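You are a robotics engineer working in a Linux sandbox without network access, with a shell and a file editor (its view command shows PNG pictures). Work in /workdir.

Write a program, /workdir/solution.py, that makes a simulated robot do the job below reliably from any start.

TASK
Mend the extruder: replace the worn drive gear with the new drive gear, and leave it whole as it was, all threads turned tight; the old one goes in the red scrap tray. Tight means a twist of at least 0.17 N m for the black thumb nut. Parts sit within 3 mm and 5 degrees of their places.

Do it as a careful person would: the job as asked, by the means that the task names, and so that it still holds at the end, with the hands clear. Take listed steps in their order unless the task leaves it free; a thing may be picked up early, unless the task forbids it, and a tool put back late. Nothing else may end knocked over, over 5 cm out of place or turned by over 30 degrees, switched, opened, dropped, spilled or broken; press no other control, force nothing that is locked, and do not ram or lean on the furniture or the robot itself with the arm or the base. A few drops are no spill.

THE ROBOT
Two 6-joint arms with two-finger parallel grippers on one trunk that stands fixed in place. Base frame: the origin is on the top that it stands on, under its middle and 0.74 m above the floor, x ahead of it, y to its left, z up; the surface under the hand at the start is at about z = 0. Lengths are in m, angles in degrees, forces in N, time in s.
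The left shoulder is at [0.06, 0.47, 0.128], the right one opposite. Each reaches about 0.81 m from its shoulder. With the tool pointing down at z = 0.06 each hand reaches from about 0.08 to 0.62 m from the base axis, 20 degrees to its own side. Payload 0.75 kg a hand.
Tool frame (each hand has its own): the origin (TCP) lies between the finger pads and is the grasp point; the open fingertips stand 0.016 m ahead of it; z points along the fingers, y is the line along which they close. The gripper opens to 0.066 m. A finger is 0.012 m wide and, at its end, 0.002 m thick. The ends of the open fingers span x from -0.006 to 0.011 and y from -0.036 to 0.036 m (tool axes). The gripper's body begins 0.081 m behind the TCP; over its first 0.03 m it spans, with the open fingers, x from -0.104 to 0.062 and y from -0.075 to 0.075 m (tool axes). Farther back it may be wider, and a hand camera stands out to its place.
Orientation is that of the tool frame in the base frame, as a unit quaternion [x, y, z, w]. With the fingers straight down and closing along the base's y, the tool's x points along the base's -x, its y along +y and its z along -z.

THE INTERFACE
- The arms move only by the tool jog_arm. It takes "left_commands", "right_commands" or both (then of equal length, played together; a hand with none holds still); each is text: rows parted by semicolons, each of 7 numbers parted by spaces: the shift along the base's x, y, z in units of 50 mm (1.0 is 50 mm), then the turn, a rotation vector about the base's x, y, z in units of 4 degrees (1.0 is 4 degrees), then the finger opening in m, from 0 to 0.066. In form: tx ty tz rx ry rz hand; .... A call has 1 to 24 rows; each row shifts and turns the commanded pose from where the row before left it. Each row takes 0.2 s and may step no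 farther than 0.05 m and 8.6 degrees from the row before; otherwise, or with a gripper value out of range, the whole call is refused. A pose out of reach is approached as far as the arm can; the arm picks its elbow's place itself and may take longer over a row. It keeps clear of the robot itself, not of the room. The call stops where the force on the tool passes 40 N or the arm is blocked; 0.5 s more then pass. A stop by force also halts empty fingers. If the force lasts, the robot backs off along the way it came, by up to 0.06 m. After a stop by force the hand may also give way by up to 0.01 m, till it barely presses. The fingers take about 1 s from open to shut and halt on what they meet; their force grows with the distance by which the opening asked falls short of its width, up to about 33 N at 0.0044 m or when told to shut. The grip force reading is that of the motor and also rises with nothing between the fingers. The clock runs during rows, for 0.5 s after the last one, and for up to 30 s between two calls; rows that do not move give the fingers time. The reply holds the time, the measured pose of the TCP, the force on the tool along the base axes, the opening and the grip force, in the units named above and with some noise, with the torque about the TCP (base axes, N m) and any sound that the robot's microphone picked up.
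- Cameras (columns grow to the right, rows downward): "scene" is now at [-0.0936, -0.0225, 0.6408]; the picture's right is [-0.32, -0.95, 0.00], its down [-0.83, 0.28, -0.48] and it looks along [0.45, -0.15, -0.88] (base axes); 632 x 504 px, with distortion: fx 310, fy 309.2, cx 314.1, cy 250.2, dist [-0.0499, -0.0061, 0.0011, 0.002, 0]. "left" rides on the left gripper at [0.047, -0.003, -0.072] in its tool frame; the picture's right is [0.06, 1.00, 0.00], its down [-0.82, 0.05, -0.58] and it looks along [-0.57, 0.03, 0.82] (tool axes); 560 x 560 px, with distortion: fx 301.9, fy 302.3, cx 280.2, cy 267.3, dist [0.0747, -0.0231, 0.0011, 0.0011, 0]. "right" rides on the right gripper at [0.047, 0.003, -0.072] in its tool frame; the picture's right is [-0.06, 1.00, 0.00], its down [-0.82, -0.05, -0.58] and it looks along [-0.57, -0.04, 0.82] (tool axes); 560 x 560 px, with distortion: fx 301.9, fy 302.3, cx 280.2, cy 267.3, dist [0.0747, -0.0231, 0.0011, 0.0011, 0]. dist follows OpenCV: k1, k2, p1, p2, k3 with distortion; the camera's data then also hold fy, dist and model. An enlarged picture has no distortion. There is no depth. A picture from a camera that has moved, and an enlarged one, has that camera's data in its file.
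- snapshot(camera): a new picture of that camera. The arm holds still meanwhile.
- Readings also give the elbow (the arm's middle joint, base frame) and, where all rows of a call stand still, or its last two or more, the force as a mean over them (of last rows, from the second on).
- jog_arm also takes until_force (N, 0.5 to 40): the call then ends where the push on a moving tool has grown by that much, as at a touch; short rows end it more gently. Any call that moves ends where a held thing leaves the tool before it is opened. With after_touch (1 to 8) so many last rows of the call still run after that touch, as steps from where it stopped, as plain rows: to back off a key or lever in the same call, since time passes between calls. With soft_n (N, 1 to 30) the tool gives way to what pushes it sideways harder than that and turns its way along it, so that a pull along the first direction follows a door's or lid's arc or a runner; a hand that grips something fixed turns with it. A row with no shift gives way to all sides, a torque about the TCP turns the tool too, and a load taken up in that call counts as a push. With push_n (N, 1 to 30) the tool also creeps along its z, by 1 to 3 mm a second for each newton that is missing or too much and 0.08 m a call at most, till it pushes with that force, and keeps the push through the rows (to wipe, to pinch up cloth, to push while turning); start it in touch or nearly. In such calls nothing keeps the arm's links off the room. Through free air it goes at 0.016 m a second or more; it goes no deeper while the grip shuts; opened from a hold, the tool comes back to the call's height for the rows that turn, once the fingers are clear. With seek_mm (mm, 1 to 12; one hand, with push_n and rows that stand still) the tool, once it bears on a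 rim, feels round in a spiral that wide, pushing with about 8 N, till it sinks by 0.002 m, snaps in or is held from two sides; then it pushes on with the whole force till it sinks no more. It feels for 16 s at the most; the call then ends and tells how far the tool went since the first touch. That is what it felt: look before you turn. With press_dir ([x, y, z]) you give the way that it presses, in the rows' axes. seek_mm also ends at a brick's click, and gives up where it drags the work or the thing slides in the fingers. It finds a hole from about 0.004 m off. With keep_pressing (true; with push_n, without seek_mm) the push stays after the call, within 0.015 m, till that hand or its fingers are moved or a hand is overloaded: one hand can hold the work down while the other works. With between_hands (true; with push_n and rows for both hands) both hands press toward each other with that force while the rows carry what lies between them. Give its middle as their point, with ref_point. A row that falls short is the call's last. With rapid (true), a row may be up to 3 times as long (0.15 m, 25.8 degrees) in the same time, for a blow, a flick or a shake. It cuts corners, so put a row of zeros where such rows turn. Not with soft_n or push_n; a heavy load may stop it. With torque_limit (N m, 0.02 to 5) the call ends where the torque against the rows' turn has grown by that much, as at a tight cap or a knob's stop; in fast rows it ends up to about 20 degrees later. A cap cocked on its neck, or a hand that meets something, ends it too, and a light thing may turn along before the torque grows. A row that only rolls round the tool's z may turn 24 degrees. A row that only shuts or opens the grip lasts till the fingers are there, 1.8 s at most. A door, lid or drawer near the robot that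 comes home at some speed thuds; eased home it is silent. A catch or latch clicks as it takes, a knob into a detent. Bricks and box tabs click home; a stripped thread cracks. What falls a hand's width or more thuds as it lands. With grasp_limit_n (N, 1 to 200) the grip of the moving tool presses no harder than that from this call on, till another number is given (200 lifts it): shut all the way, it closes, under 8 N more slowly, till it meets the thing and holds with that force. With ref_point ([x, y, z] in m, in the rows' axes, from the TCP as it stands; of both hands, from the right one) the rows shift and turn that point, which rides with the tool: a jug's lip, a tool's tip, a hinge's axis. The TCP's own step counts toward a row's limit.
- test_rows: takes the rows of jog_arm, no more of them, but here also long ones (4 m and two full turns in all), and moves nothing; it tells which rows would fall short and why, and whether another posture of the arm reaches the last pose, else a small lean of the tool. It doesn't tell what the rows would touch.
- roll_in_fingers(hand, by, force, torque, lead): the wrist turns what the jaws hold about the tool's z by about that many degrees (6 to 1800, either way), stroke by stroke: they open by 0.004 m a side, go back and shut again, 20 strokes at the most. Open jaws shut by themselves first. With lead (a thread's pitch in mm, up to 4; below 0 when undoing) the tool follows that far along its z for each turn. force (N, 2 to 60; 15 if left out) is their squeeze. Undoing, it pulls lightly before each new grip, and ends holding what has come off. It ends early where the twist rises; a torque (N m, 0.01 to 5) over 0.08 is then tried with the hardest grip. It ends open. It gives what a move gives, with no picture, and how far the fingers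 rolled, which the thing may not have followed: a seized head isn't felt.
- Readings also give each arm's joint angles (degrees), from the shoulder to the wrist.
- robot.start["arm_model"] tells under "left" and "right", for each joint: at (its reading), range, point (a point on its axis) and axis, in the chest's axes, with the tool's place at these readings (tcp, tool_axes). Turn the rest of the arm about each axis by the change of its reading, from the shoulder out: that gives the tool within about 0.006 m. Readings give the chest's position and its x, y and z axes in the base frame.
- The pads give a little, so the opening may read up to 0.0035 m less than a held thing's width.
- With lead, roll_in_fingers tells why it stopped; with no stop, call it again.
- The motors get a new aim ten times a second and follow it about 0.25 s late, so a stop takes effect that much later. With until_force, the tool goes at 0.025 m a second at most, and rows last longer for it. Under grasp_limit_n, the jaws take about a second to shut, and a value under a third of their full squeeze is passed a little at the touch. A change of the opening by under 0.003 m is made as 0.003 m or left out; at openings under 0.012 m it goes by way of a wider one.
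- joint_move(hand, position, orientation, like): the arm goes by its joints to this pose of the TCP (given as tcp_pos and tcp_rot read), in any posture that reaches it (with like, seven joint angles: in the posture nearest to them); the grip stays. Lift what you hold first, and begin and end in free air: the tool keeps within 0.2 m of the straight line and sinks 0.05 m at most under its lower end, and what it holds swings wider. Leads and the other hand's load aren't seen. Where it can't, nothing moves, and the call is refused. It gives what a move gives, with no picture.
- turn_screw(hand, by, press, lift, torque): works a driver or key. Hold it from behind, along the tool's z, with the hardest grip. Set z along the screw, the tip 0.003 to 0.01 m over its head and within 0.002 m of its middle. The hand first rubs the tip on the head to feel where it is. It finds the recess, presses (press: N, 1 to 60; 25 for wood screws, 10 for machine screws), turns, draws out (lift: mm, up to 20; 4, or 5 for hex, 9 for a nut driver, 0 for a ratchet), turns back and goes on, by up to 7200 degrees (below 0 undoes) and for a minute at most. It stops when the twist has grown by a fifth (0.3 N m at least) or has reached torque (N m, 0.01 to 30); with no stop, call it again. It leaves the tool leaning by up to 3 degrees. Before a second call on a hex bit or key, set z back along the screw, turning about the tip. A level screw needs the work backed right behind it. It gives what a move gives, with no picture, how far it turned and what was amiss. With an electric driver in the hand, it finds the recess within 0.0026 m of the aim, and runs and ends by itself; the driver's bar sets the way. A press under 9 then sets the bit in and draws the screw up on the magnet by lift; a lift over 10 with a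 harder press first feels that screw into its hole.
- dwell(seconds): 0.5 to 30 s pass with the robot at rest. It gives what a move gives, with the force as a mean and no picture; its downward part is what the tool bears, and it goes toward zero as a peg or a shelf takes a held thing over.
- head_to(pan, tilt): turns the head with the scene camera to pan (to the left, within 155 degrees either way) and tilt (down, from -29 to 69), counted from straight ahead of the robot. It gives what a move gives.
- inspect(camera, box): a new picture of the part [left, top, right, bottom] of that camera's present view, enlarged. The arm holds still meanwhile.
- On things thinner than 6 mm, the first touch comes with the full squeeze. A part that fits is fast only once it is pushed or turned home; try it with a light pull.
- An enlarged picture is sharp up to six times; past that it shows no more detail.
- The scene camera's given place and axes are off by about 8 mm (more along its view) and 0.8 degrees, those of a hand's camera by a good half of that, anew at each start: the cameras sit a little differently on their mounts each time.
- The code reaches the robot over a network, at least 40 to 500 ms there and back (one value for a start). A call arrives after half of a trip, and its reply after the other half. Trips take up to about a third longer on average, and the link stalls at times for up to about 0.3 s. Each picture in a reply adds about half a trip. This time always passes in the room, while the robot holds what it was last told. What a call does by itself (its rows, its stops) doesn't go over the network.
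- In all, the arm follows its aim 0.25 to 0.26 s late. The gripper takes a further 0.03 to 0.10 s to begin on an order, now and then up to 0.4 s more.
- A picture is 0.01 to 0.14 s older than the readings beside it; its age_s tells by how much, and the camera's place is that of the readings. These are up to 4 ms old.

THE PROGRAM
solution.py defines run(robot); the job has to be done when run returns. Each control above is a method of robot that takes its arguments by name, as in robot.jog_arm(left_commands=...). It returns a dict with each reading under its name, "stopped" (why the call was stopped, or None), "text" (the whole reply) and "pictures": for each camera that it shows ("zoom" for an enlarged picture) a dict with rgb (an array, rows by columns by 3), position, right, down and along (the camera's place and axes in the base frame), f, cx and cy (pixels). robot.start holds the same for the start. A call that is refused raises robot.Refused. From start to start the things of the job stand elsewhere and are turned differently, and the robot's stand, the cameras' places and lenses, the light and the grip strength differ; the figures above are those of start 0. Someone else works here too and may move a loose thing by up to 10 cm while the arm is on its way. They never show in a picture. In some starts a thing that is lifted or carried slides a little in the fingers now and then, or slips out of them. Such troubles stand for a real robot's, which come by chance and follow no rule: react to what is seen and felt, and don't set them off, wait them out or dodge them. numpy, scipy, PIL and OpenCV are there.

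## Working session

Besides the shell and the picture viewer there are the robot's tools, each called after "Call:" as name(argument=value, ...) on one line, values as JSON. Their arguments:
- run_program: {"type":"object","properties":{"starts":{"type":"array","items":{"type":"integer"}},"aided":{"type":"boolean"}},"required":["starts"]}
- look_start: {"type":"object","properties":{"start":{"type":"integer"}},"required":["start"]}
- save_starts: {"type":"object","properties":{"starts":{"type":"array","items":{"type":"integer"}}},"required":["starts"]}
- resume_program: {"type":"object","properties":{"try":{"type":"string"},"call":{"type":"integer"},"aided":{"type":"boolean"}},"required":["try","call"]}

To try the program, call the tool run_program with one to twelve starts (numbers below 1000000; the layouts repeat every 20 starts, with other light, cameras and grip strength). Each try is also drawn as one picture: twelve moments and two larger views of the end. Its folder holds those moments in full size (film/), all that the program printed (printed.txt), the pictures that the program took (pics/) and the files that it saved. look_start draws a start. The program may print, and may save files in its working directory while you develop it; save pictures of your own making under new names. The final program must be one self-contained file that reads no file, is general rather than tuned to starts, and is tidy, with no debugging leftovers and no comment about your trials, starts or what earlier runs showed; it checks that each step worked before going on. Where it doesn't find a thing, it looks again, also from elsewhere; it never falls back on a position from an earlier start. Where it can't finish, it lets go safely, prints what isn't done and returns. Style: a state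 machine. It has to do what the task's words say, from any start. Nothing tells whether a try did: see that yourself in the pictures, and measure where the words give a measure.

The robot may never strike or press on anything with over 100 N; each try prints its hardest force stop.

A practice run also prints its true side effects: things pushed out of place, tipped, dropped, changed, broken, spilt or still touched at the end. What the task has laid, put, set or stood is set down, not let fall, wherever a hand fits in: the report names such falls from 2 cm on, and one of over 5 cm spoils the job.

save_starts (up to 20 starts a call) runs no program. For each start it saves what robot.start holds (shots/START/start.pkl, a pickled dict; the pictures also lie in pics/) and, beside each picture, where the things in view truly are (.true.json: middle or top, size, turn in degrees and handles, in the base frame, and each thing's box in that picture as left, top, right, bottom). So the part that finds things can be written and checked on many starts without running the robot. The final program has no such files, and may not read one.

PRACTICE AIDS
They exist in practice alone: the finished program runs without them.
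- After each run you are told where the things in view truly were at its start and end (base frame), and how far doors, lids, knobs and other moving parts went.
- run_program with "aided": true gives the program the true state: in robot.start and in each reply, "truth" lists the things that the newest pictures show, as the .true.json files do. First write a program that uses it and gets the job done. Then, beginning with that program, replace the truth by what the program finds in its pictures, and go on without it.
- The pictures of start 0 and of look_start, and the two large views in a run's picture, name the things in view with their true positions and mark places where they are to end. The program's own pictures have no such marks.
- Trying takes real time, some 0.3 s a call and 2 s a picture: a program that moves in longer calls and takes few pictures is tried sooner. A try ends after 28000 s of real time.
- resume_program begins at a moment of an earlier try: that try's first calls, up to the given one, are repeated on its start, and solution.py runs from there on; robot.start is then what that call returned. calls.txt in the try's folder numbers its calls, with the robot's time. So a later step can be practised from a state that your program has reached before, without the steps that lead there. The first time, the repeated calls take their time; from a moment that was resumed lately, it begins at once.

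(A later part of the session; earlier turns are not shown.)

```bash
cd /workdir && cat src/e_job.py
```

```text
# ------------------------------------------------------------------ the job

TRAVEL = 145         # height of the tool between places
POLE = np.array([[0, 0, z] for z in np.arange(0, 0.6, 0.02)])
POLE_ROOM = 32       # from the pole's axis to the gripper
TIGHT = 0.37         # twist reading (N m) to turn the nut to; it includes the wrist's friction
THREAD_PITCH, THREAD_LENGTH = 1.0, 6.2
NUT_OPENING = 36
MAX_SETBACKS = 14


def grasp(part, lean, along=0):
    """The tool's pose in the part's frame, leaning about the line along which the fingers close."""
    height = part.tips + 4 * np.cos(np.radians(lean)) + 4 * abs(np.sin(np.radians(lean)))
    return at(along, 0, height) @ turned(y=180 - lean) @ at(-PAD, 0, 4 - TIPS)


def room(T, points):
    """The distance (mm) from the gripper's body at T to the nearest of these points."""
    local = apply(inv(T), points) / MM
    return norm(np.maximum(np.maximum(GRIPPER_LOW - local, local - GRIPPER_HIGH), 0), axis=1).min()


def in_reach(position):
    return -0.1 < position[0] < 0.52 and abs(position[1]) < 0.42


class Job:
    """The state machine. Each state is a method; what is known of the things decides the next one."""

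    def __init__(self, robot):
        self.robot = robot
        self.left, self.right = self.arms = Arm(robot, "left"), Arm(robot, "right")
        self.random = np.random.default_rng(0)
        self.scene_shift = np.zeros(3)
        self.extruder = self.scrap_tray = self.parts_tray = self.scene = None
        self.stack = [WORN_GEAR, COVER, NUT]     # what is on the extruder, from below
        self.places = {}                         # poses of the other parts
        self.holder = self.held = self.in_hand = None
        self.nut_height = 0
        self.surveyed = self.scrapped = self.tight = self.checked = False

    # ---- the machine

    def next_state(self):
        if not self.surveyed:
            return self.survey
        if not self.scrapped:
            if NUT in self.stack:
                return self.unscrew_nut
            return self.lift_cover if COVER in self.stack else self.scrap_gear
        if len(self.stack) < 3:
            return (self.fit_gear, self.fit_cover, self.fit_nut)[len(self.stack)]
        if not self.tight:
            return self.tighten_nut
        return None if self.checked else self.check

    def run(self):
        setbacks = 0
        while (state := self.next_state()) and setbacks < MAX_SETBACKS:
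            try:
                self.enter(state)
            except (Setback, self.robot.Refused) as setback:
                print(f"{state.__name__}: {setback}")
                setbacks += 1
                self.surveyed = False
        print("the extruder is mended" if state is None else f"not done, from this step on: {state.__name__}")

    def enter(self, state):
        print(state.__name__)
        state()

    # ---- states

    def survey(self):
        """Draw the arms back and find the things with the scene camera."""
        for arm in self.arms:
            self.rest(arm)
        self.scene = self.scene_view()
        self.find_extruder()
        self.scrap_tray, self.parts_tray = self.find_tray(self.scene, red, 0.018), self.find_tray(self.scene, blue, 0.008)
        if NEW_GEAR not in self.stack:
            self.places[NEW_GEAR] = upright(self.parts_tray * [1, 1, 0] + [0, 0, 0.006], 0)
        self.surveyed = True

    def unscrew_nut(self):
        arm = self.nearer_arm(NUT)
        self.approach_nut(arm)
        for _ in range(30):
            first, last = self.stroke(arm)
            if self.nut_height > THREAD_LENGTH:
                nut = self.grip_nut(arm, last, PAD)
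                if self.comes_along(arm):
                    break
            self.grip_nut(arm, first)
            self.turn_nut(arm, last - first)
        else:
            raise Setback("the nut does not come off")
        self.hold(arm, NUT, nut)
        self.draw_off(NUT)
        self.park()

    def lift_cover(self):
        self.take_off(self.nearer_arm(COVER), COVER)
        self.park()

    def scrap_gear(self):
        arm = self.right
        self.take_off(arm, WORN_GEAR)
        self.travel(arm, self.viewpoint(arm, self.scrap_tray, 150))
        self.scrap_tray = self.find_tray(arm.look(), red, 0.018)
        self.put_down(self.scrap_tray * [1, 1, 0] + [0, 0, 0.004])
        self.scrapped = True

    def fit_gear(self):
        self.fit(self.left, NEW_GEAR)

    def fit_cover(self):
        self.fit(self.nearer_arm(COVER), COVER)

    def fit_nut(self):
        self.fit(self.nearer_arm(NUT), NUT)

    def tighten_nut(self):
        arm = self.nearer_arm(NUT)
        self.approach_nut(arm)
        for _ in range(30):
            first, last = self.stroke(arm)
            self.grip_nut(arm, last)
            arm.push(raised(arm.pose, -1.8))
            resisted = self.turn_nut(arm, first - last, pace=22 if self.nut_height > 2 else 8, torque_limit=0.15)
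            if resisted and self.nut_height < 2 and self.twist_home(arm, first, last):
                self.tight = True
                return
        raise Setback("the nut does not get tight")

    def check(self):
        arm = self.nearer_arm(NUT)
        view = self.overlook(arm)
        for part in (COVER, NUT):
            height = self.height_on_post(view, part)
            if height is None or height > 1.5:
                raise Setback(f"the {part.name} is not seated")
        for arm in self.arms:
            self.rest(arm)
        self.checked = True

    # ---- finding things

    def scene_view(self, box=None):
        reply = self.robot.inspect(camera="scene", box=box) if box else self.robot.snapshot(camera="scene")
        view = View(reply["pictures"]["zoom" if box else "scene"])
        view.pose[:3, 3] += self.scene_shift
        return view

    def assembly(self, without=()):
        return joined((BODY, at()), *[(part.shape, raised(part.seat, self.nut_height if part is NUT else 0))
                                      for part in self.stack if part not in without])

    def find_extruder(self):
        patches = [centre for centre, sides in self.scene.patches(red, 0.075) if in_reach(centre) and 20 < sides[0] < 105]
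        for centre in sorted(patches, key=lambda centre: centre[0]):
            x, y = np.clip(self.scene.project(centre), [75, 60], self.scene.size - [75, 60]).astype(int).tolist()
            search = Search(self.scene_view([x - 75, y - 60, x + 75, y + 60]), self.assembly(),
                            upright(centre * [1, 1, 0], 0), MIDDLE[:3, 3], (30, 30, 10, 1, 1, 300))
            yaws = range(0, 360, 5) if self.extruder is None else heading(self.extruder) + np.arange(-80, 81, 5)
            T, score = search.scan([search.swung(search.guess, z=yaw) for yaw in yaws], 45, 10)
            if score > 0.48:
                foot = self.scene.at_height(self.scene.project(T[:3, 3]), 0)
                self.extruder = upright(foot, heading(T))
                return
        raise Setback("the extruder is not in sight")

    def find_tray(self, view, colour, z):
        trays = [(abs(sides - 112).sum(), *centre) for centre, sides in view.patches(colour, z)
                 if in_reach(centre) and 85 < sides[1] and sides[0] < 145
                 and norm(centre[:2] - self.extruder[:2, 3]) > 0.08]
        if not trays:
            raise Setback(f"the {colour.__name__} tray is not in sight")
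        return np.array(min(trays)[1:])

    def see_extruder(self, arm, doubt=3, without=(), point=None):
        """Look at the extruder from where the hand is, and note its pose."""
        view = arm.look(apply(self.extruder, MIDDLE[:3, 3]) if point is None else point, 150)
        blockers = [(part.shape, self.extruder @ raised(part.seat, self.nut_height)) for part in without]
        if self.holder is arm:
            blockers.append((self.held.shape, arm.pose @ self.in_hand))
        swing = 1 + doubt / 6
        search = Search(view, self.assembly(without), self.extruder, MIDDLE[:3, 3],
                        (doubt, doubt, doubt, swing, swing, 1 + swing), blockers)
        T, score = search.locate(12 + 2 * doubt)
        if score < 0.5:
            raise Setback("the extruder is not where it was")
        self.extruder = T
        return view

    def overlook(self, arm):
        """Bring an empty hand over the extruder and look at it. The first time, calibrate the arm on it."""
        self.rest(self.left if arm is self.right else self.right)
        if not arm.calibrated:
            self.calibrate(arm)
        self.travel(arm, self.viewpoint(arm, apply(self.extruder, [0, 0, 0.09]), 55))
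        return self.see_extruder(arm, 8, [NUT] if NUT in self.stack else [])

    def calibrate(self, arm):
        first = not any(other.calibrated for other in self.arms)
        before, sightings = self.extruder, []
        arm.opening = 0.04
        for distance, roll, lean in ((90, 0, 0), (60, 120, 20), (55, 0, 25), (60, -120, 5)):
            self.travel(arm, self.viewpoint(arm, apply(self.extruder, [0, 0, 0.09]), distance, roll, lean))
            if not sightings:
                tip = arm.sight_fingers()
                arm.calibrate(tip, [], before, 1)
            view = self.see_extruder(arm, 8 if sightings else 20)
            sightings.append((arm.q, inv(view.pose) @ self.extruder))
            self.extruder, misfit = arm.calibrate(tip, sightings, before, 10 if first else 5)
        if misfit > 2.5:
            raise Setback("the views of the extruder do not agree")
        if first:
            shift = (self.extruder - before)[:3, 3]
            self.scene_shift, self.scrap_tray, self.parts_tray = shift, self.scrap_tray + shift, self.parts_tray + shift
            self.scene.pose[:3, 3] += shift
            self.places = {part: pose(position=shift) @ T for part, T in self.places.items()}
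        arm.calibrated = True

    def find_part(self, view, part, guess, doubt, reach=0):
        """The part's pose and the score of the fit, trying each phase of its teeth."""
        search = Search(view, part.shape, guess, np.array([0, 0, part.height * MM]), doubt)
        starts = [search.swung(guess, z=part.tooth * k / 4) for k in ((-2, -1, 0, 1) if part.tooth else (0,))]
        best = max((search.fit(T, (7, 5, 3.5, 2.5, 2, 1.5, 1.5)) for T in starts), key=lambda found: found[1])
        if reach and best[1] < 0.7:
            if not part.tooth:
                starts = [search.swung(guess, z=k * doubt[5] / 2) for k in range(-4, 5)]
            best = max(best, search.scan(starts, reach, 8), key=lambda found: found[1])
        return best

    def height_on_post(self, view, part, near=0, spread=2):
        """How high (mm) the part sits over its seat, or None if it is not on its post."""
        seat = self.extruder @ part.seat
        fits = [self.find_part(view, part, raised(seat, z), (0.3, 0.3, 3, 0.5, 0.5, 8 if part.tooth else 0.5))
                for z in np.arange(max(near - spread, 0), near + spread + 0.1, 2)]
        T, score = max(fits, key=lambda found: found[1])
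        miss = (inv(seat) @ T)[:3, 3] / MM
        return miss[2] if score > 0.42 and norm(miss[:2]) < 2 else None

    # ---- moving about

    def nearer_arm(self, part):
        return min(self.arms, key=lambda arm: norm((self.extruder @ part.seat)[:3, 3] - arm.base))

    def cost(self, arm, T):
        """How badly T suits the arm, as a place to work at and to lift from."""
        crowding = max(POLE_ROOM + 8 - room(T, POLE), 0) / 4
        return arm.strain(T) + arm.strain(self.aloft(T)) / 3 + crowding ** 2

    @staticmethod
    def aloft(T):
        return raised(T, max(TRAVEL - T[2, 3] / MM, 0))

    def viewpoint(self, arm, point, distance, roll=0, lean=0):
        """A pose that points the tool at a point from so far (mm), leaning outwards as much as it needs."""
        x, y, _ = point - arm.base
        outward = upright(point, np.degrees(np.arctan2(y, x)))
        options = [(outward @ turned(y=180 - more) @ turned(z=roll) @ at(z=-distance), more - lean)
                   for more in range(lean, 61, 5)]
        return min(options, key=lambda option: self.cost(arm, option[0]) + option[1] / 8)[0]

    def travel(self, arm, T):
        """Up, across and down to T, turning the hand well away from the pole."""
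        up, over = self.aloft(arm.pose), self.aloft(T)
        across = [over]
        way = arm.route([up, over])
        tightest = min(room(arm.forward(q + arm.calibration[:6])[0], POLE) for q in way)
        if tightest < min(POLE_ROOM, room(up, POLE) - 3, room(over, POLE) - 3):
            spot = np.array([0.2, np.copysign(0.15, arm.base[1]), max(up[2, 3], over[2, 3])])
            across = [pose(up[:3, :3], spot), pose(over[:3, :3], spot), over]
        if up[2, 3] - arm.pose[2, 3] > 4 * MM:
            arm.go(up, step=15)
        arm.go(*across, T, step=30)

    def rest(self, arm):
        T = pose(turn([0, 180, 0]), [0.28, np.copysign(0.34, arm.base[1]), 0.2])
        if norm(gap(arm.pose, T)[:3]) > 50:
            self.travel(arm, T)

    # ---- handling parts

    def plan_at_seat(self, arm, part):
        """The grasp that suits the part at its seat best, and the part's pose there."""
        yaws = {NUT: range(0, 360, 15), COVER: (0,)}.get(part, [yaw + half for yaw in range(-30, 31, 10) for half in (0, 180)])
        leans = (part.lean,) if part is NUT else (*range(-50, 51, 10), part.lean)
        grasps = [(at(10) @ turned(z=half) if part is COVER else at()) @ grasp(part, lean)
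                  for lean in leans for half in ((0, 180) if part is COVER else (0,))]
        options = [(G, self.extruder @ part.seat @ turned(z=yaw), yaw) for G in grasps for yaw in yaws]

        def cost(option):
            G, seat, yaw = option
            lean = np.degrees(np.arcsin(-G[2, 0]))
            askew = 0 if part is NUT else np.sin(np.radians(yaw)) ** 2 * 4
            return self.cost(arm, seat @ G) + abs(lean - part.lean) / 6 + askew

        best = min(options, key=cost)
        if not np.isfinite(cost(best)):
            raise Setback(f"the {arm.side} arm does not reach the seat of the {part.name}")
        return best[:2]

    def plan_yaw(self, arm, T, G):
        """T, turned about the vertical so that the grasp G suits the arm best."""
        options = [pose(turn([0, 0, yaw]) @ T[:3, :3], T[:3, 3]) for yaw in range(0, 360, 15)]
        return min(options, key=lambda P: self.cost(arm, P @ G) + abs(arm.roll(P @ G) - arm.roll()) / 200)

    def hold(self, arm, part, in_hand):
        self.holder, self.held, self.in_hand = arm, part, in_hand
        self.places.pop(part, None)

    def shut_on(self, arm, part, T):
        arm.set_fingers(0)
        if abs(arm.width - part.width) > 3:
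            arm.set_fingers(part.width + 18)
            raise Setback(f"the fingers missed the {part.name}")
        in_hand = inv(arm.pose) @ T
        in_hand[1, 3] = 0
        self.hold(arm, part, in_hand)

    def let_go(self):
        arm, part = self.holder, self.held
        arm.set_fingers(part.width + 14)
        self.holder = self.held = None
        arm.go(raised(arm.pose, 25), step=8)

    def see_held(self, view=None):
        """Measure how the part lies in the fingers."""
        arm, part = self.holder, self.held
        if arm.width < part.width - 6:
            self.holder = self.held = None
            raise Setback(f"the {part.name} slipped out of the fingers")
        T = arm.pose @ self.in_hand
        view = view or arm.look(T[:3, 3], 100 if part.tooth else 170)
        T, score = self.find_part(view, part, T, (1.5, 1.5, 1.5, 2, 2, 8 if part.tooth else 1), 10)
        if score > 0.42:
            self.in_hand = inv(arm.pose) @ T
        return score

    def take_off(self, arm, part):
        self.overlook(arm)
        G, seat = self.plan_at_seat(arm, part)
        on_extruder = inv(self.extruder) @ seat
        arm.opening = (part.width + 18) * MM
        self.travel(arm, raised(seat @ G, 45))
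        self.see_extruder(arm)
        seat = self.extruder @ on_extruder
        arm.go(raised(seat @ G, 15), seat @ G, step=8)
        arm.settle(seat @ G)
        self.shut_on(arm, part, seat)
        self.draw_off(part)

    def draw_off(self, part):
        """Lift the held part straight up until it is clear of the posts."""
        arm, seat = self.holder, self.extruder @ part.seat
        start, stalls = arm.pose, 0
        while (left := part.entry + 8 - gap(seat, arm.pose @ self.in_hand)[2]) > 3:
            height = gap(start, arm.pose)[2]
            stopped = arm.push(raised(start, height + min(left + 3, 10) + 2 * stalls), step=5)
            stalls += gap(start, arm.pose)[2] < height + 2
            if stopped or stalls > 3:
                raise Setback(f"the {part.name} does not lift off")
        self.stack.remove(part)
        self.see_held()

    def free_spot(self, arm):
        """A bare place on the table that the arm reaches at ease."""
        taken = [(self.extruder[:3, 3], 0.17), (self.scrap_tray, 0.125), (self.parts_tray, 0.125), (np.zeros(3), 0.19)]
        taken += [(T[:3, 3], 0.09) for T in self.places.values()]
        around = np.array([[x, y, 0] for x in np.linspace(-0.05, 0.05, 9) for y in np.linspace(-0.05, 0.05, 9)])

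        def cost(spot):
            pixels = np.clip(self.scene.project(spot + around), 0, self.scene.size - 1).astype(int)
            colours = self.scene.balanced[pixels[:, 1], pixels[:, 0]]
            odd = (colours.max(axis=1) > 1.3 * colours.min(axis=1)) | (abs(np.log(colours[:, 1] / np.median(colours[:, 1]))) > 0.4)
            crowding = sum(max(radius - norm((spot - centre)[:2]), 0) for centre, radius in taken)
            reach = norm((spot - arm.base)[:2])
            return 20 * odd.mean() + 100 * crowding + 30 * max(0.31 - reach, reach - 0.47, 0) + norm(spot - self.extruder[:3, 3])

        return min((np.array([x, y, 0]) for x in np.arange(0, 0.4, 0.02) for y in np.arange(-0.36, 0.37, 0.02)), key=cost)

    def park(self):
        self.put_down(self.free_spot(self.holder))

    def put_down(self, spot):
        """Stand the held part on the spot."""
        arm, part = self.holder, self.held
        T = self.plan_yaw(arm, pose(position=spot), inv(self.in_hand))
        self.travel(arm, raised(T @ inv(self.in_hand), 18))
        self.see_held()
        G = self.levelled(T) @ inv(self.in_hand)
        arm.go(raised(G, 5), step=8)
        for _ in range(8):
            height = gap(G, arm.pose)[2]
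            stopped = arm.push(raised(G, height - 2.5))
            if stopped or (height < 4 and height - gap(G, arm.pose)[2] < 1):
                break
        self.places[part] = arm.pose @ self.in_hand
        self.let_go()

    def levelled(self, T):
        """T, turned about its z to the heading that a round part has in the hand."""
        return T @ turned(z=heading(inv(T) @ self.holder.pose @ self.in_hand)) if self.held.tooth else T

    def pick_up(self, arm, part, G):
        T = self.places[part]
        yaw = heading(self.plan_yaw(arm, T, G) if part.tooth else T)
        arm.opening = (part.width + 18) * MM
        self.travel(arm, raised(upright(T[:3, 3], yaw) @ G, 45))
        for doubt, reach in (((12, 12, 2, 1, 1, 8), 35), ((2, 2, 1.5, 0.7, 0.7, 8), 0)):
            T, score = self.find_part(arm.look(T[:3, 3], 140 if reach or not part.tooth else 100), part, T, doubt, reach)
            if score < 0.45:
                raise Setback(f"the {part.name} is not where it was")
            goal = T @ turned(z=yaw - heading(T) if part.tooth else 0) @ G
            if reach:
                arm.go(raised(goal, 22), goal, step=8)
            arm.settle(goal, 0.9)
        self.shut_on(arm, part, T)
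        arm.go(raised(arm.pose, 20), step=8)
        self.see_held()

    def fit(self, arm, part):
        """Pick the part up and put it on its post."""
        self.overlook(arm)
        G, seat = self.plan_at_seat(arm, part)
        self.pick_up(arm, part, G)
        self.travel(arm, raised(seat @ G, part.entry + 25))
        self.see_extruder(arm)
        self.engage(arm, part)
        self.lower(arm, part)
        self.let_go()
        self.nut_height = 7
        self.stack.append(part)
        height = self.height_on_post(self.overlook(arm), part, *((7, 2) if part is NUT else (0, 4)))
        if height is None or height > (9 if part is NUT else 1.5):
            raise Setback(f"the {part.name} is not seated")

    def over_seat(self, height, shift=(0, 0), swivel=0):
        """The tool's pose that holds the part so high over its seat, shifted (mm) or turned about the stud."""
        stud = self.extruder @ NUT.seat
        seat = stud @ turned(z=swivel) @ inv(stud) @ self.levelled(self.extruder @ self.held.seat)
        return at(*shift, height) @ seat @ inv(self.in_hand)

    def off_seat(self):
        return gap(self.over_seat(0) @ self.in_hand, self.holder.pose @ self.in_hand)

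    def engage(self, arm, part):
        """Feel for the post with light touches round the place where the camera puts it."""
        outward = unit((self.extruder[:3, 3] - arm.base)[:2])
        for touch in range(36):
            if touch % 4 == 0:
                arm.go(self.over_seat(part.entry + 5), step=8)
                view = self.see_extruder(arm, point=(arm.pose @ self.in_hand)[:3, 3])
                self.see_held(view if part.tooth else None)
            spread = min(0.12 * touch, 1.0)
            shift = self.random.normal(size=2) * spread
            arm.settle(self.over_seat(part.entry + 2.5, shift), 0.35, 2, 5)
            stalls = 0
            while stalls < 3:
                height = min(self.off_seat()[2], part.entry + 1)
                if height < part.entry - 4.2:
                    return
                rubs = [0] if stalls == 0 else np.array([1, -1, 0]) * (0.5 * stalls + 0.5 * spread)
                if arm.push(*[self.over_seat(height - 4, shift + rub * outward) for rub in rubs], step=1.5):
                    break
                stalls += height - self.off_seat()[2] < 0.8
            arm.go(raised(arm.pose, part.entry + 4 - self.off_seat()[2]), step=8)
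        raise Setback(f"the {part.name} does not go on its post")

    def lower(self, arm, part):
        """Slide the engaged part down, wiggling it where it catches."""
        floor = 7 if part is NUT else 0
        shift, stalls = np.clip(self.off_seat()[:2], -1, 1) / 2, 0
        for _ in range(40):
            height = self.off_seat()[2]
            if height < floor + 2 and (stalls or height < floor):
                return
            wiggle = self.random.normal(size=(2, 3)) * min(0.4 * stalls, 1.5)
            goal = max(height - 5, floor - 2.5)
            arm.push(*[self.over_seat(goal, shift + w[:2] / 2, 0 if part.tooth else w[2]) for w in wiggle], step=2.5)
            stalls = stalls + 1 if height - self.off_seat()[2] < 0.8 else 0
            if stalls > 3 and part.tooth:
                return
        raise Setback(f"the {part.name} does not go down")

    # ---- turning the nut

    def at_nut(self, yaw, offset=0.5):
        """The tool's pose for turning the nut, whose axis lies at this offset along the tool's x."""
        nut = raised(self.extruder @ NUT.seat, self.nut_height)
        return nut @ turned(z=yaw - heading(nut)) @ at(z=NUT.tips + 1 + TIPS) @ turned(y=180) @ at(-offset)

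    def stroke(self, arm):
        """The ends of the longest run of headings that the wrist and the pole allow, in anticlockwise order."""
        yaws = np.arange(-150, 151, 7.5) - arm.roll(self.at_nut(0))
        rooms = np.array([room(self.at_nut(yaw), POLE) for yaw in yaws])
        clear = rooms >= min(POLE_ROOM, np.percentile(rooms, 65))
        runs = np.split(np.arange(len(yaws)), np.flatnonzero(np.diff(clear)) + 1)
        return yaws[max((run for run in runs if clear[run[0]]), key=len)[[0, -1]]]

    def approach_nut(self, arm):
        height = self.height_on_post(self.overlook(arm), NUT, 4, 4)
        if height is None:
            raise Setback("the nut is not on its stud")
        self.nut_height = max(height, 0)
        arm.opening = NUT_OPENING * MM
        self.travel(arm, raised(self.at_nut(np.mean(self.stroke(arm))), 25))
        self.see_extruder(arm, 3, [NUT])
        arm.go(self.at_nut(np.mean(self.stroke(arm))), step=8)

    def grip_nut(self, arm, yaw, offset=0.5):
        """Swing the open fingers round to the heading and shut them on the nut. Returns its pose in the hand."""
        if not arm.opening:
            arm.set_fingers(NUT_OPENING)
        if arm.spin(arm.roll(self.at_nut(yaw)) - arm.roll()):
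            raise Setback("the hand cannot swing round the nut")
        height = self.height_on_post(self.see_extruder(arm, 3, [NUT]), NUT, self.nut_height, 0)
        self.nut_height = self.nut_height if height is None else max(height, 0)
        arm.settle(self.at_nut(yaw, offset))
        arm.set_fingers(0)
        if abs(arm.width - NUT.width) > 3:
            arm.set_fingers(NUT_OPENING)
            raise Setback("the fingers missed the nut")
        in_hand = inv(arm.pose) @ raised(self.extruder @ NUT.seat, self.nut_height)
        in_hand[1, 3] = 0
        return in_hand

    def turn_nut(self, arm, angle, **options):
        """Turn the gripped nut anticlockwise by the angle. Returns what stopped it, if anything."""
        roll = arm.roll()
        stopped = arm.spin(angle, **options)
        self.nut_height = max(self.nut_height + (arm.roll() - roll) / 360 * THREAD_PITCH, 0)
        return stopped

    @staticmethod
    def comes_along(arm):
        """Pull lightly: does the gripped nut rise?"""
        start = arm.pose
        for pull, enough in ((5, 1.5), (9, 4.5)):
            if arm.push(raised(start, pull)) or gap(start, arm.pose)[2] < enough or arm.width < NUT.width - 3:
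                return False
        return True

    def twist_home(self, arm, first, last):
        """Turn the seated nut on in small steps until the twist shows that it is tight."""
        self.grip_nut(arm, min(last, (first + last) / 2 + 55), 1.5)
        twists, tight = [0], False
        for _ in np.arange(4, min(last - first, 110), 4):
            if arm.spin(-4, hold=1):
                break
            twists.append(arm.twist)
            steady = np.convolve(twists, [0.5, 0.5], "valid")
            tight = steady.max() > 0.28
            if steady[-1] > TIGHT or (tight and steady.argmax() < len(steady) - 3):
                break
        print(f"twist on the nut: {max(twists):.2f} N m")
        arm.set_fingers(NUT_OPENING)
        return tight


def run(robot):
    Job(robot).run()
```

```bash
cd /workdir && cat devrun.py devlib.py mk.sh
```

```text
# ---- development harness
import pickle,glob,time,sys,traceback
np.set_printoptions(precision=2, suppress=True, linewidth=170)
RESUME=None;STOP=None;MAXSET=None
PARTS={p.name:p for p in(NUT,COVER,WORN_GEAR,NEW_GEAR)}
TRUE={'thumb nut':'black thumb nut','cover':'extruder cover','worn gear':'worn drive gear','new gear':'new drive gear'}
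class Tap:
    def __init__(s,robot): s.robot=robot;s.start=robot.start;s.Refused=robot.Refused;s.n=0;s.truth={};s.last={};s.pics=0;s.t=0
    def __getattr__(s,name):
        def call(**kw):
            s.n+=1;r=getattr(s.robot,name)(**kw);s.last=r;s.t=r.get('t',s.t);s.pics+=bool(r.get('pictures'))
            for t in r.get('truth',[]): s.truth[t['name']]=t
            if r.get('stopped'): log('STOP',r['stopped'])
            ex=[l for l in r['text'].split('\n') if not l.startswith(('left','right','chest','head pan','t:','stopped')) and 'times; it has' not in l and l.strip()]
            if ex: log('SAID',ex)
            return r
        return call
LOG=[];TAP=None
def log(*a):
    LOG.append('%4d %5.0f '%(TAP.n,TAP.t)+' '.join(('%.2f'%x if isinstance(x,(float,np.floating)) else str(x)) for x in a))
def tru(name):
    t=TAP.truth.get(TRUE.get(name,name));return t and (t.get('centre'),t['yaw'],t.get('tilt'))
import types
sys.modules['devsol']=_m=types.ModuleType('devsol')
for _c in(Arm,View,Shape): _c.__module__='devsol';setattr(_m,_c.__name__,_c)
class P(pickle.Pickler):
    def persistent_id(s,o):
        if isinstance(o,Part): return o.name
        if isinstance(o,Tap): return 'tap'
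class U(pickle.Unpickler):
    def persistent_load(s,k): return TAP if k=='tap' else PARTS[k]
    def find_class(s,m,n): return globals()[n] if n in('Arm','View','Shape') else super().find_class(m,n)
def wrap(cls,name,after):
    f=getattr(cls,name,None)
    if f is None: return
    def g(self,*a,**k):
        r=f(self,*a,**k);after(self,r,*a,**k);return r
    g.__name__=name;setattr(cls,name,g)
def rel(T): return np.r_[T[:3,3]*1e3,heading(T),tilt(T)]
VIEWS=[]
def keep(view,shape,T,tag,score,blockers=()):
    VIEWS.append(dict(n=TAP.n,pic=TAP.pics,tag=tag,score=score,T=T,pose=view.pose.copy(),f=view.f,c=view.centre,blockers=[b[1] for b in view.blockers]))
    im=view.rgb[...,::-1].copy()
    try:
        for p in view.project(apply(T,visible(view,shape,T,blockers)[0])): cv2.circle(im,(int(p[0]*8),int(p[1]*8)),6,(0,255,0),-1,cv2.LINE_AA,3)
    except Exception: pass
    cv2.putText(im,'%d %s %.2f'%(TAP.n,tag,score),(4,22),0,.7,(0,255,255),2)
    cv2.imwrite('v%04d_%s.jpg'%(TAP.n,tag.replace(' ','')),im,[1,80])
wrap(Search,'locate',lambda s,r,*a,**k:(log(' locate',r[1],gap(s.guess@MIDDLE,r[0]@MIDDLE)),keep(s.view,s.shape,r[0],'body',r[1],s.blockers)))
wrap(Job,'find_part',lambda s,r,v,p,g,d,reach=0:(log(' part',p.name,r[1],gap(g,r[0]),tru(p.name) or ''),keep(v,p.shape,r[0],p.name,r[1]) if d[0]>.5 else 0))
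wrap(Arm,'calibrate',lambda s,r,*a:log(' cal',s.side,r[1],rel(r[0]),s.calibration))
wrap(Job,'height_on_post',lambda s,r,v,p,*a,**k:log(' height',p.name,r))
wrap(Job,'see_held',lambda s,r,*a,**k:log(' held',r,s.in_hand[:3,3]*1e3,s.in_hand[:3,2],'w',s.holder.width))
wrap(Job,'shut_on',lambda s,r,a,p,T:log(' shut',p.name,a.width,s.in_hand[:3,3]*1e3,a.q))
wrap(Job,'grip_nut',lambda s,r,a,*x:log(' grip',a.width,s.nut_height,r[:3,3]*1e3,rel(s.extruder),tru('extruder') or ''))
wrap(Job,'find_extruder',lambda s,r:log(' scene',rel(s.extruder),tru('extruder') or ''))
wrap(Job,'free_spot',lambda s,r,*a:log(' spot',r))
wrap(Job,'engage',lambda s,r,a,p:log(' ENGAGED',p.name,s.off_seat()))
wrap(Job,'lower',lambda s,r,a,p:log(' lowered',p.name,s.off_seat()))
JOB=None
def after_push(a,r,*x,**k):
    j=JOB;log('   push',gap(a.pose,x[-1])[:3],'F',np.array(TAP.last[a.side+'_wrist_force']),'tw',a.twist,'w',a.width,*(('off',j.off_seat()) if j.holder is a and j.scrapped else ()))
wrap(Arm,'push',after_push)
wrap(Arm,'spin',lambda a,r,x,*y,**k:log('   spin',x,'roll',a.roll(),'F',np.array(TAP.last[a.side+'_wrist_force']),'tw',a.twist,'w',a.width) if not a.opening else 0)
wrap(Arm,'settle',lambda a,r,T,*x,**k:log('   settle',gap(a.pose,T)[:3]))
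MOVES=[];VERBOSE=0
_follow=Arm.follow
def follow(a,way,free,**k):
    q0,aim0,lag0=a.q,a.aim,a.lag.copy();r=_follow(a,way,free,**k)
    MOVES.append(dict(n=TAP.n,side=a.side,q0=q0,aim0=aim0,way=way,q=a.q,aim=a.aim,lag=lag0,free=free,stopped=r,w=a.width,J=a.forward(a.q)[1]))
    if VERBOSE: log('     mv',int(free),'want',(way[-1]-q0)[:5],'got',(a.q-q0)[:5],'lead',(a.aim-a.q)[:5],'lag',a.lag[[1,2,7,8]])
    return r
Arm.follow=follow
class Stop(Exception): pass
class Dev(Job):
    def enter(self,state):
        with open('snap_%04d.pkl'%TAP.n,'wb') as f: P(f).dump({k:v for k,v in vars(self).items()})
        log('==',state.__name__);print(TAP.n,end=' ')
        if state.__name__==STOP: raise Stop
        try: Job.enter(self,state)
        except Setback as e:
            log('SETBACK',e);raise
def run(robot):
    global TAP,JOB,MAX_SETBACKS
    TAP=Tap(robot);t0=time.process_time()
    if MAXSET: MAX_SETBACKS=MAXSET
    if RESUME:
        JOB=Dev.__new__(Dev);TAP.n=RESUME[1]
        vars(JOB).update(U(open(glob.glob('/workdir/runs/%03d_*/snap_%04d.pkl'%RESUME)[0],'rb')).load())
    else: JOB=Dev(TAP)
    try: JOB.run()
    except Stop: pass
    except Exception: log(traceback.format_exc());raise
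    finally:
        open('log.txt','w').write('\n'.join(LOG)+'\n');pickle.dump(VIEWS,open('views.pkl','wb'));pickle.dump(MOVES,open('moves.pkl','wb'));print('calls',TAP.n,'pics',TAP.pics,'cpu %.0f'%(time.process_time()-t0))
import sys,pickle,glob,json,numpy as np
sys.path.insert(0,'/workdir')
import solution as S
from solution import *
class Dummy: n=0;t=0;pics=0;truth={}
S.TAP=Dummy()
def snap(run,start,call): 
    j=S.Dev.__new__(S.Dev);vars(j).update(S.U(open('/workdir/runs/%03d_start%d/snap_%04d.pkl'%(run,start,call),'rb')).load());return j
def moves(run,start): return pickle.load(open('/workdir/runs/%03d_start%d/moves.pkl'%(run,start),'rb'))
def views(run,start): return pickle.load(open('/workdir/runs/%03d_start%d/views.pkl'%(run,start),'rb'))
def picture(f):
    p=json.load(open(f[:-4]+'.json'));p['rgb']=cv2.imread(f)[...,::-1];return p
# usage: sh mk.sh final | sh mk.sh 'RESUME=(27,100);MAXSET=1'
cd /workdir
cat src/[a-z]_*.py > solution.py
if [ "$1" != final ]; then cat devrun.py >> solution.py; echo "$1" >> solution.py; fi
python3 -c "import solution"
```

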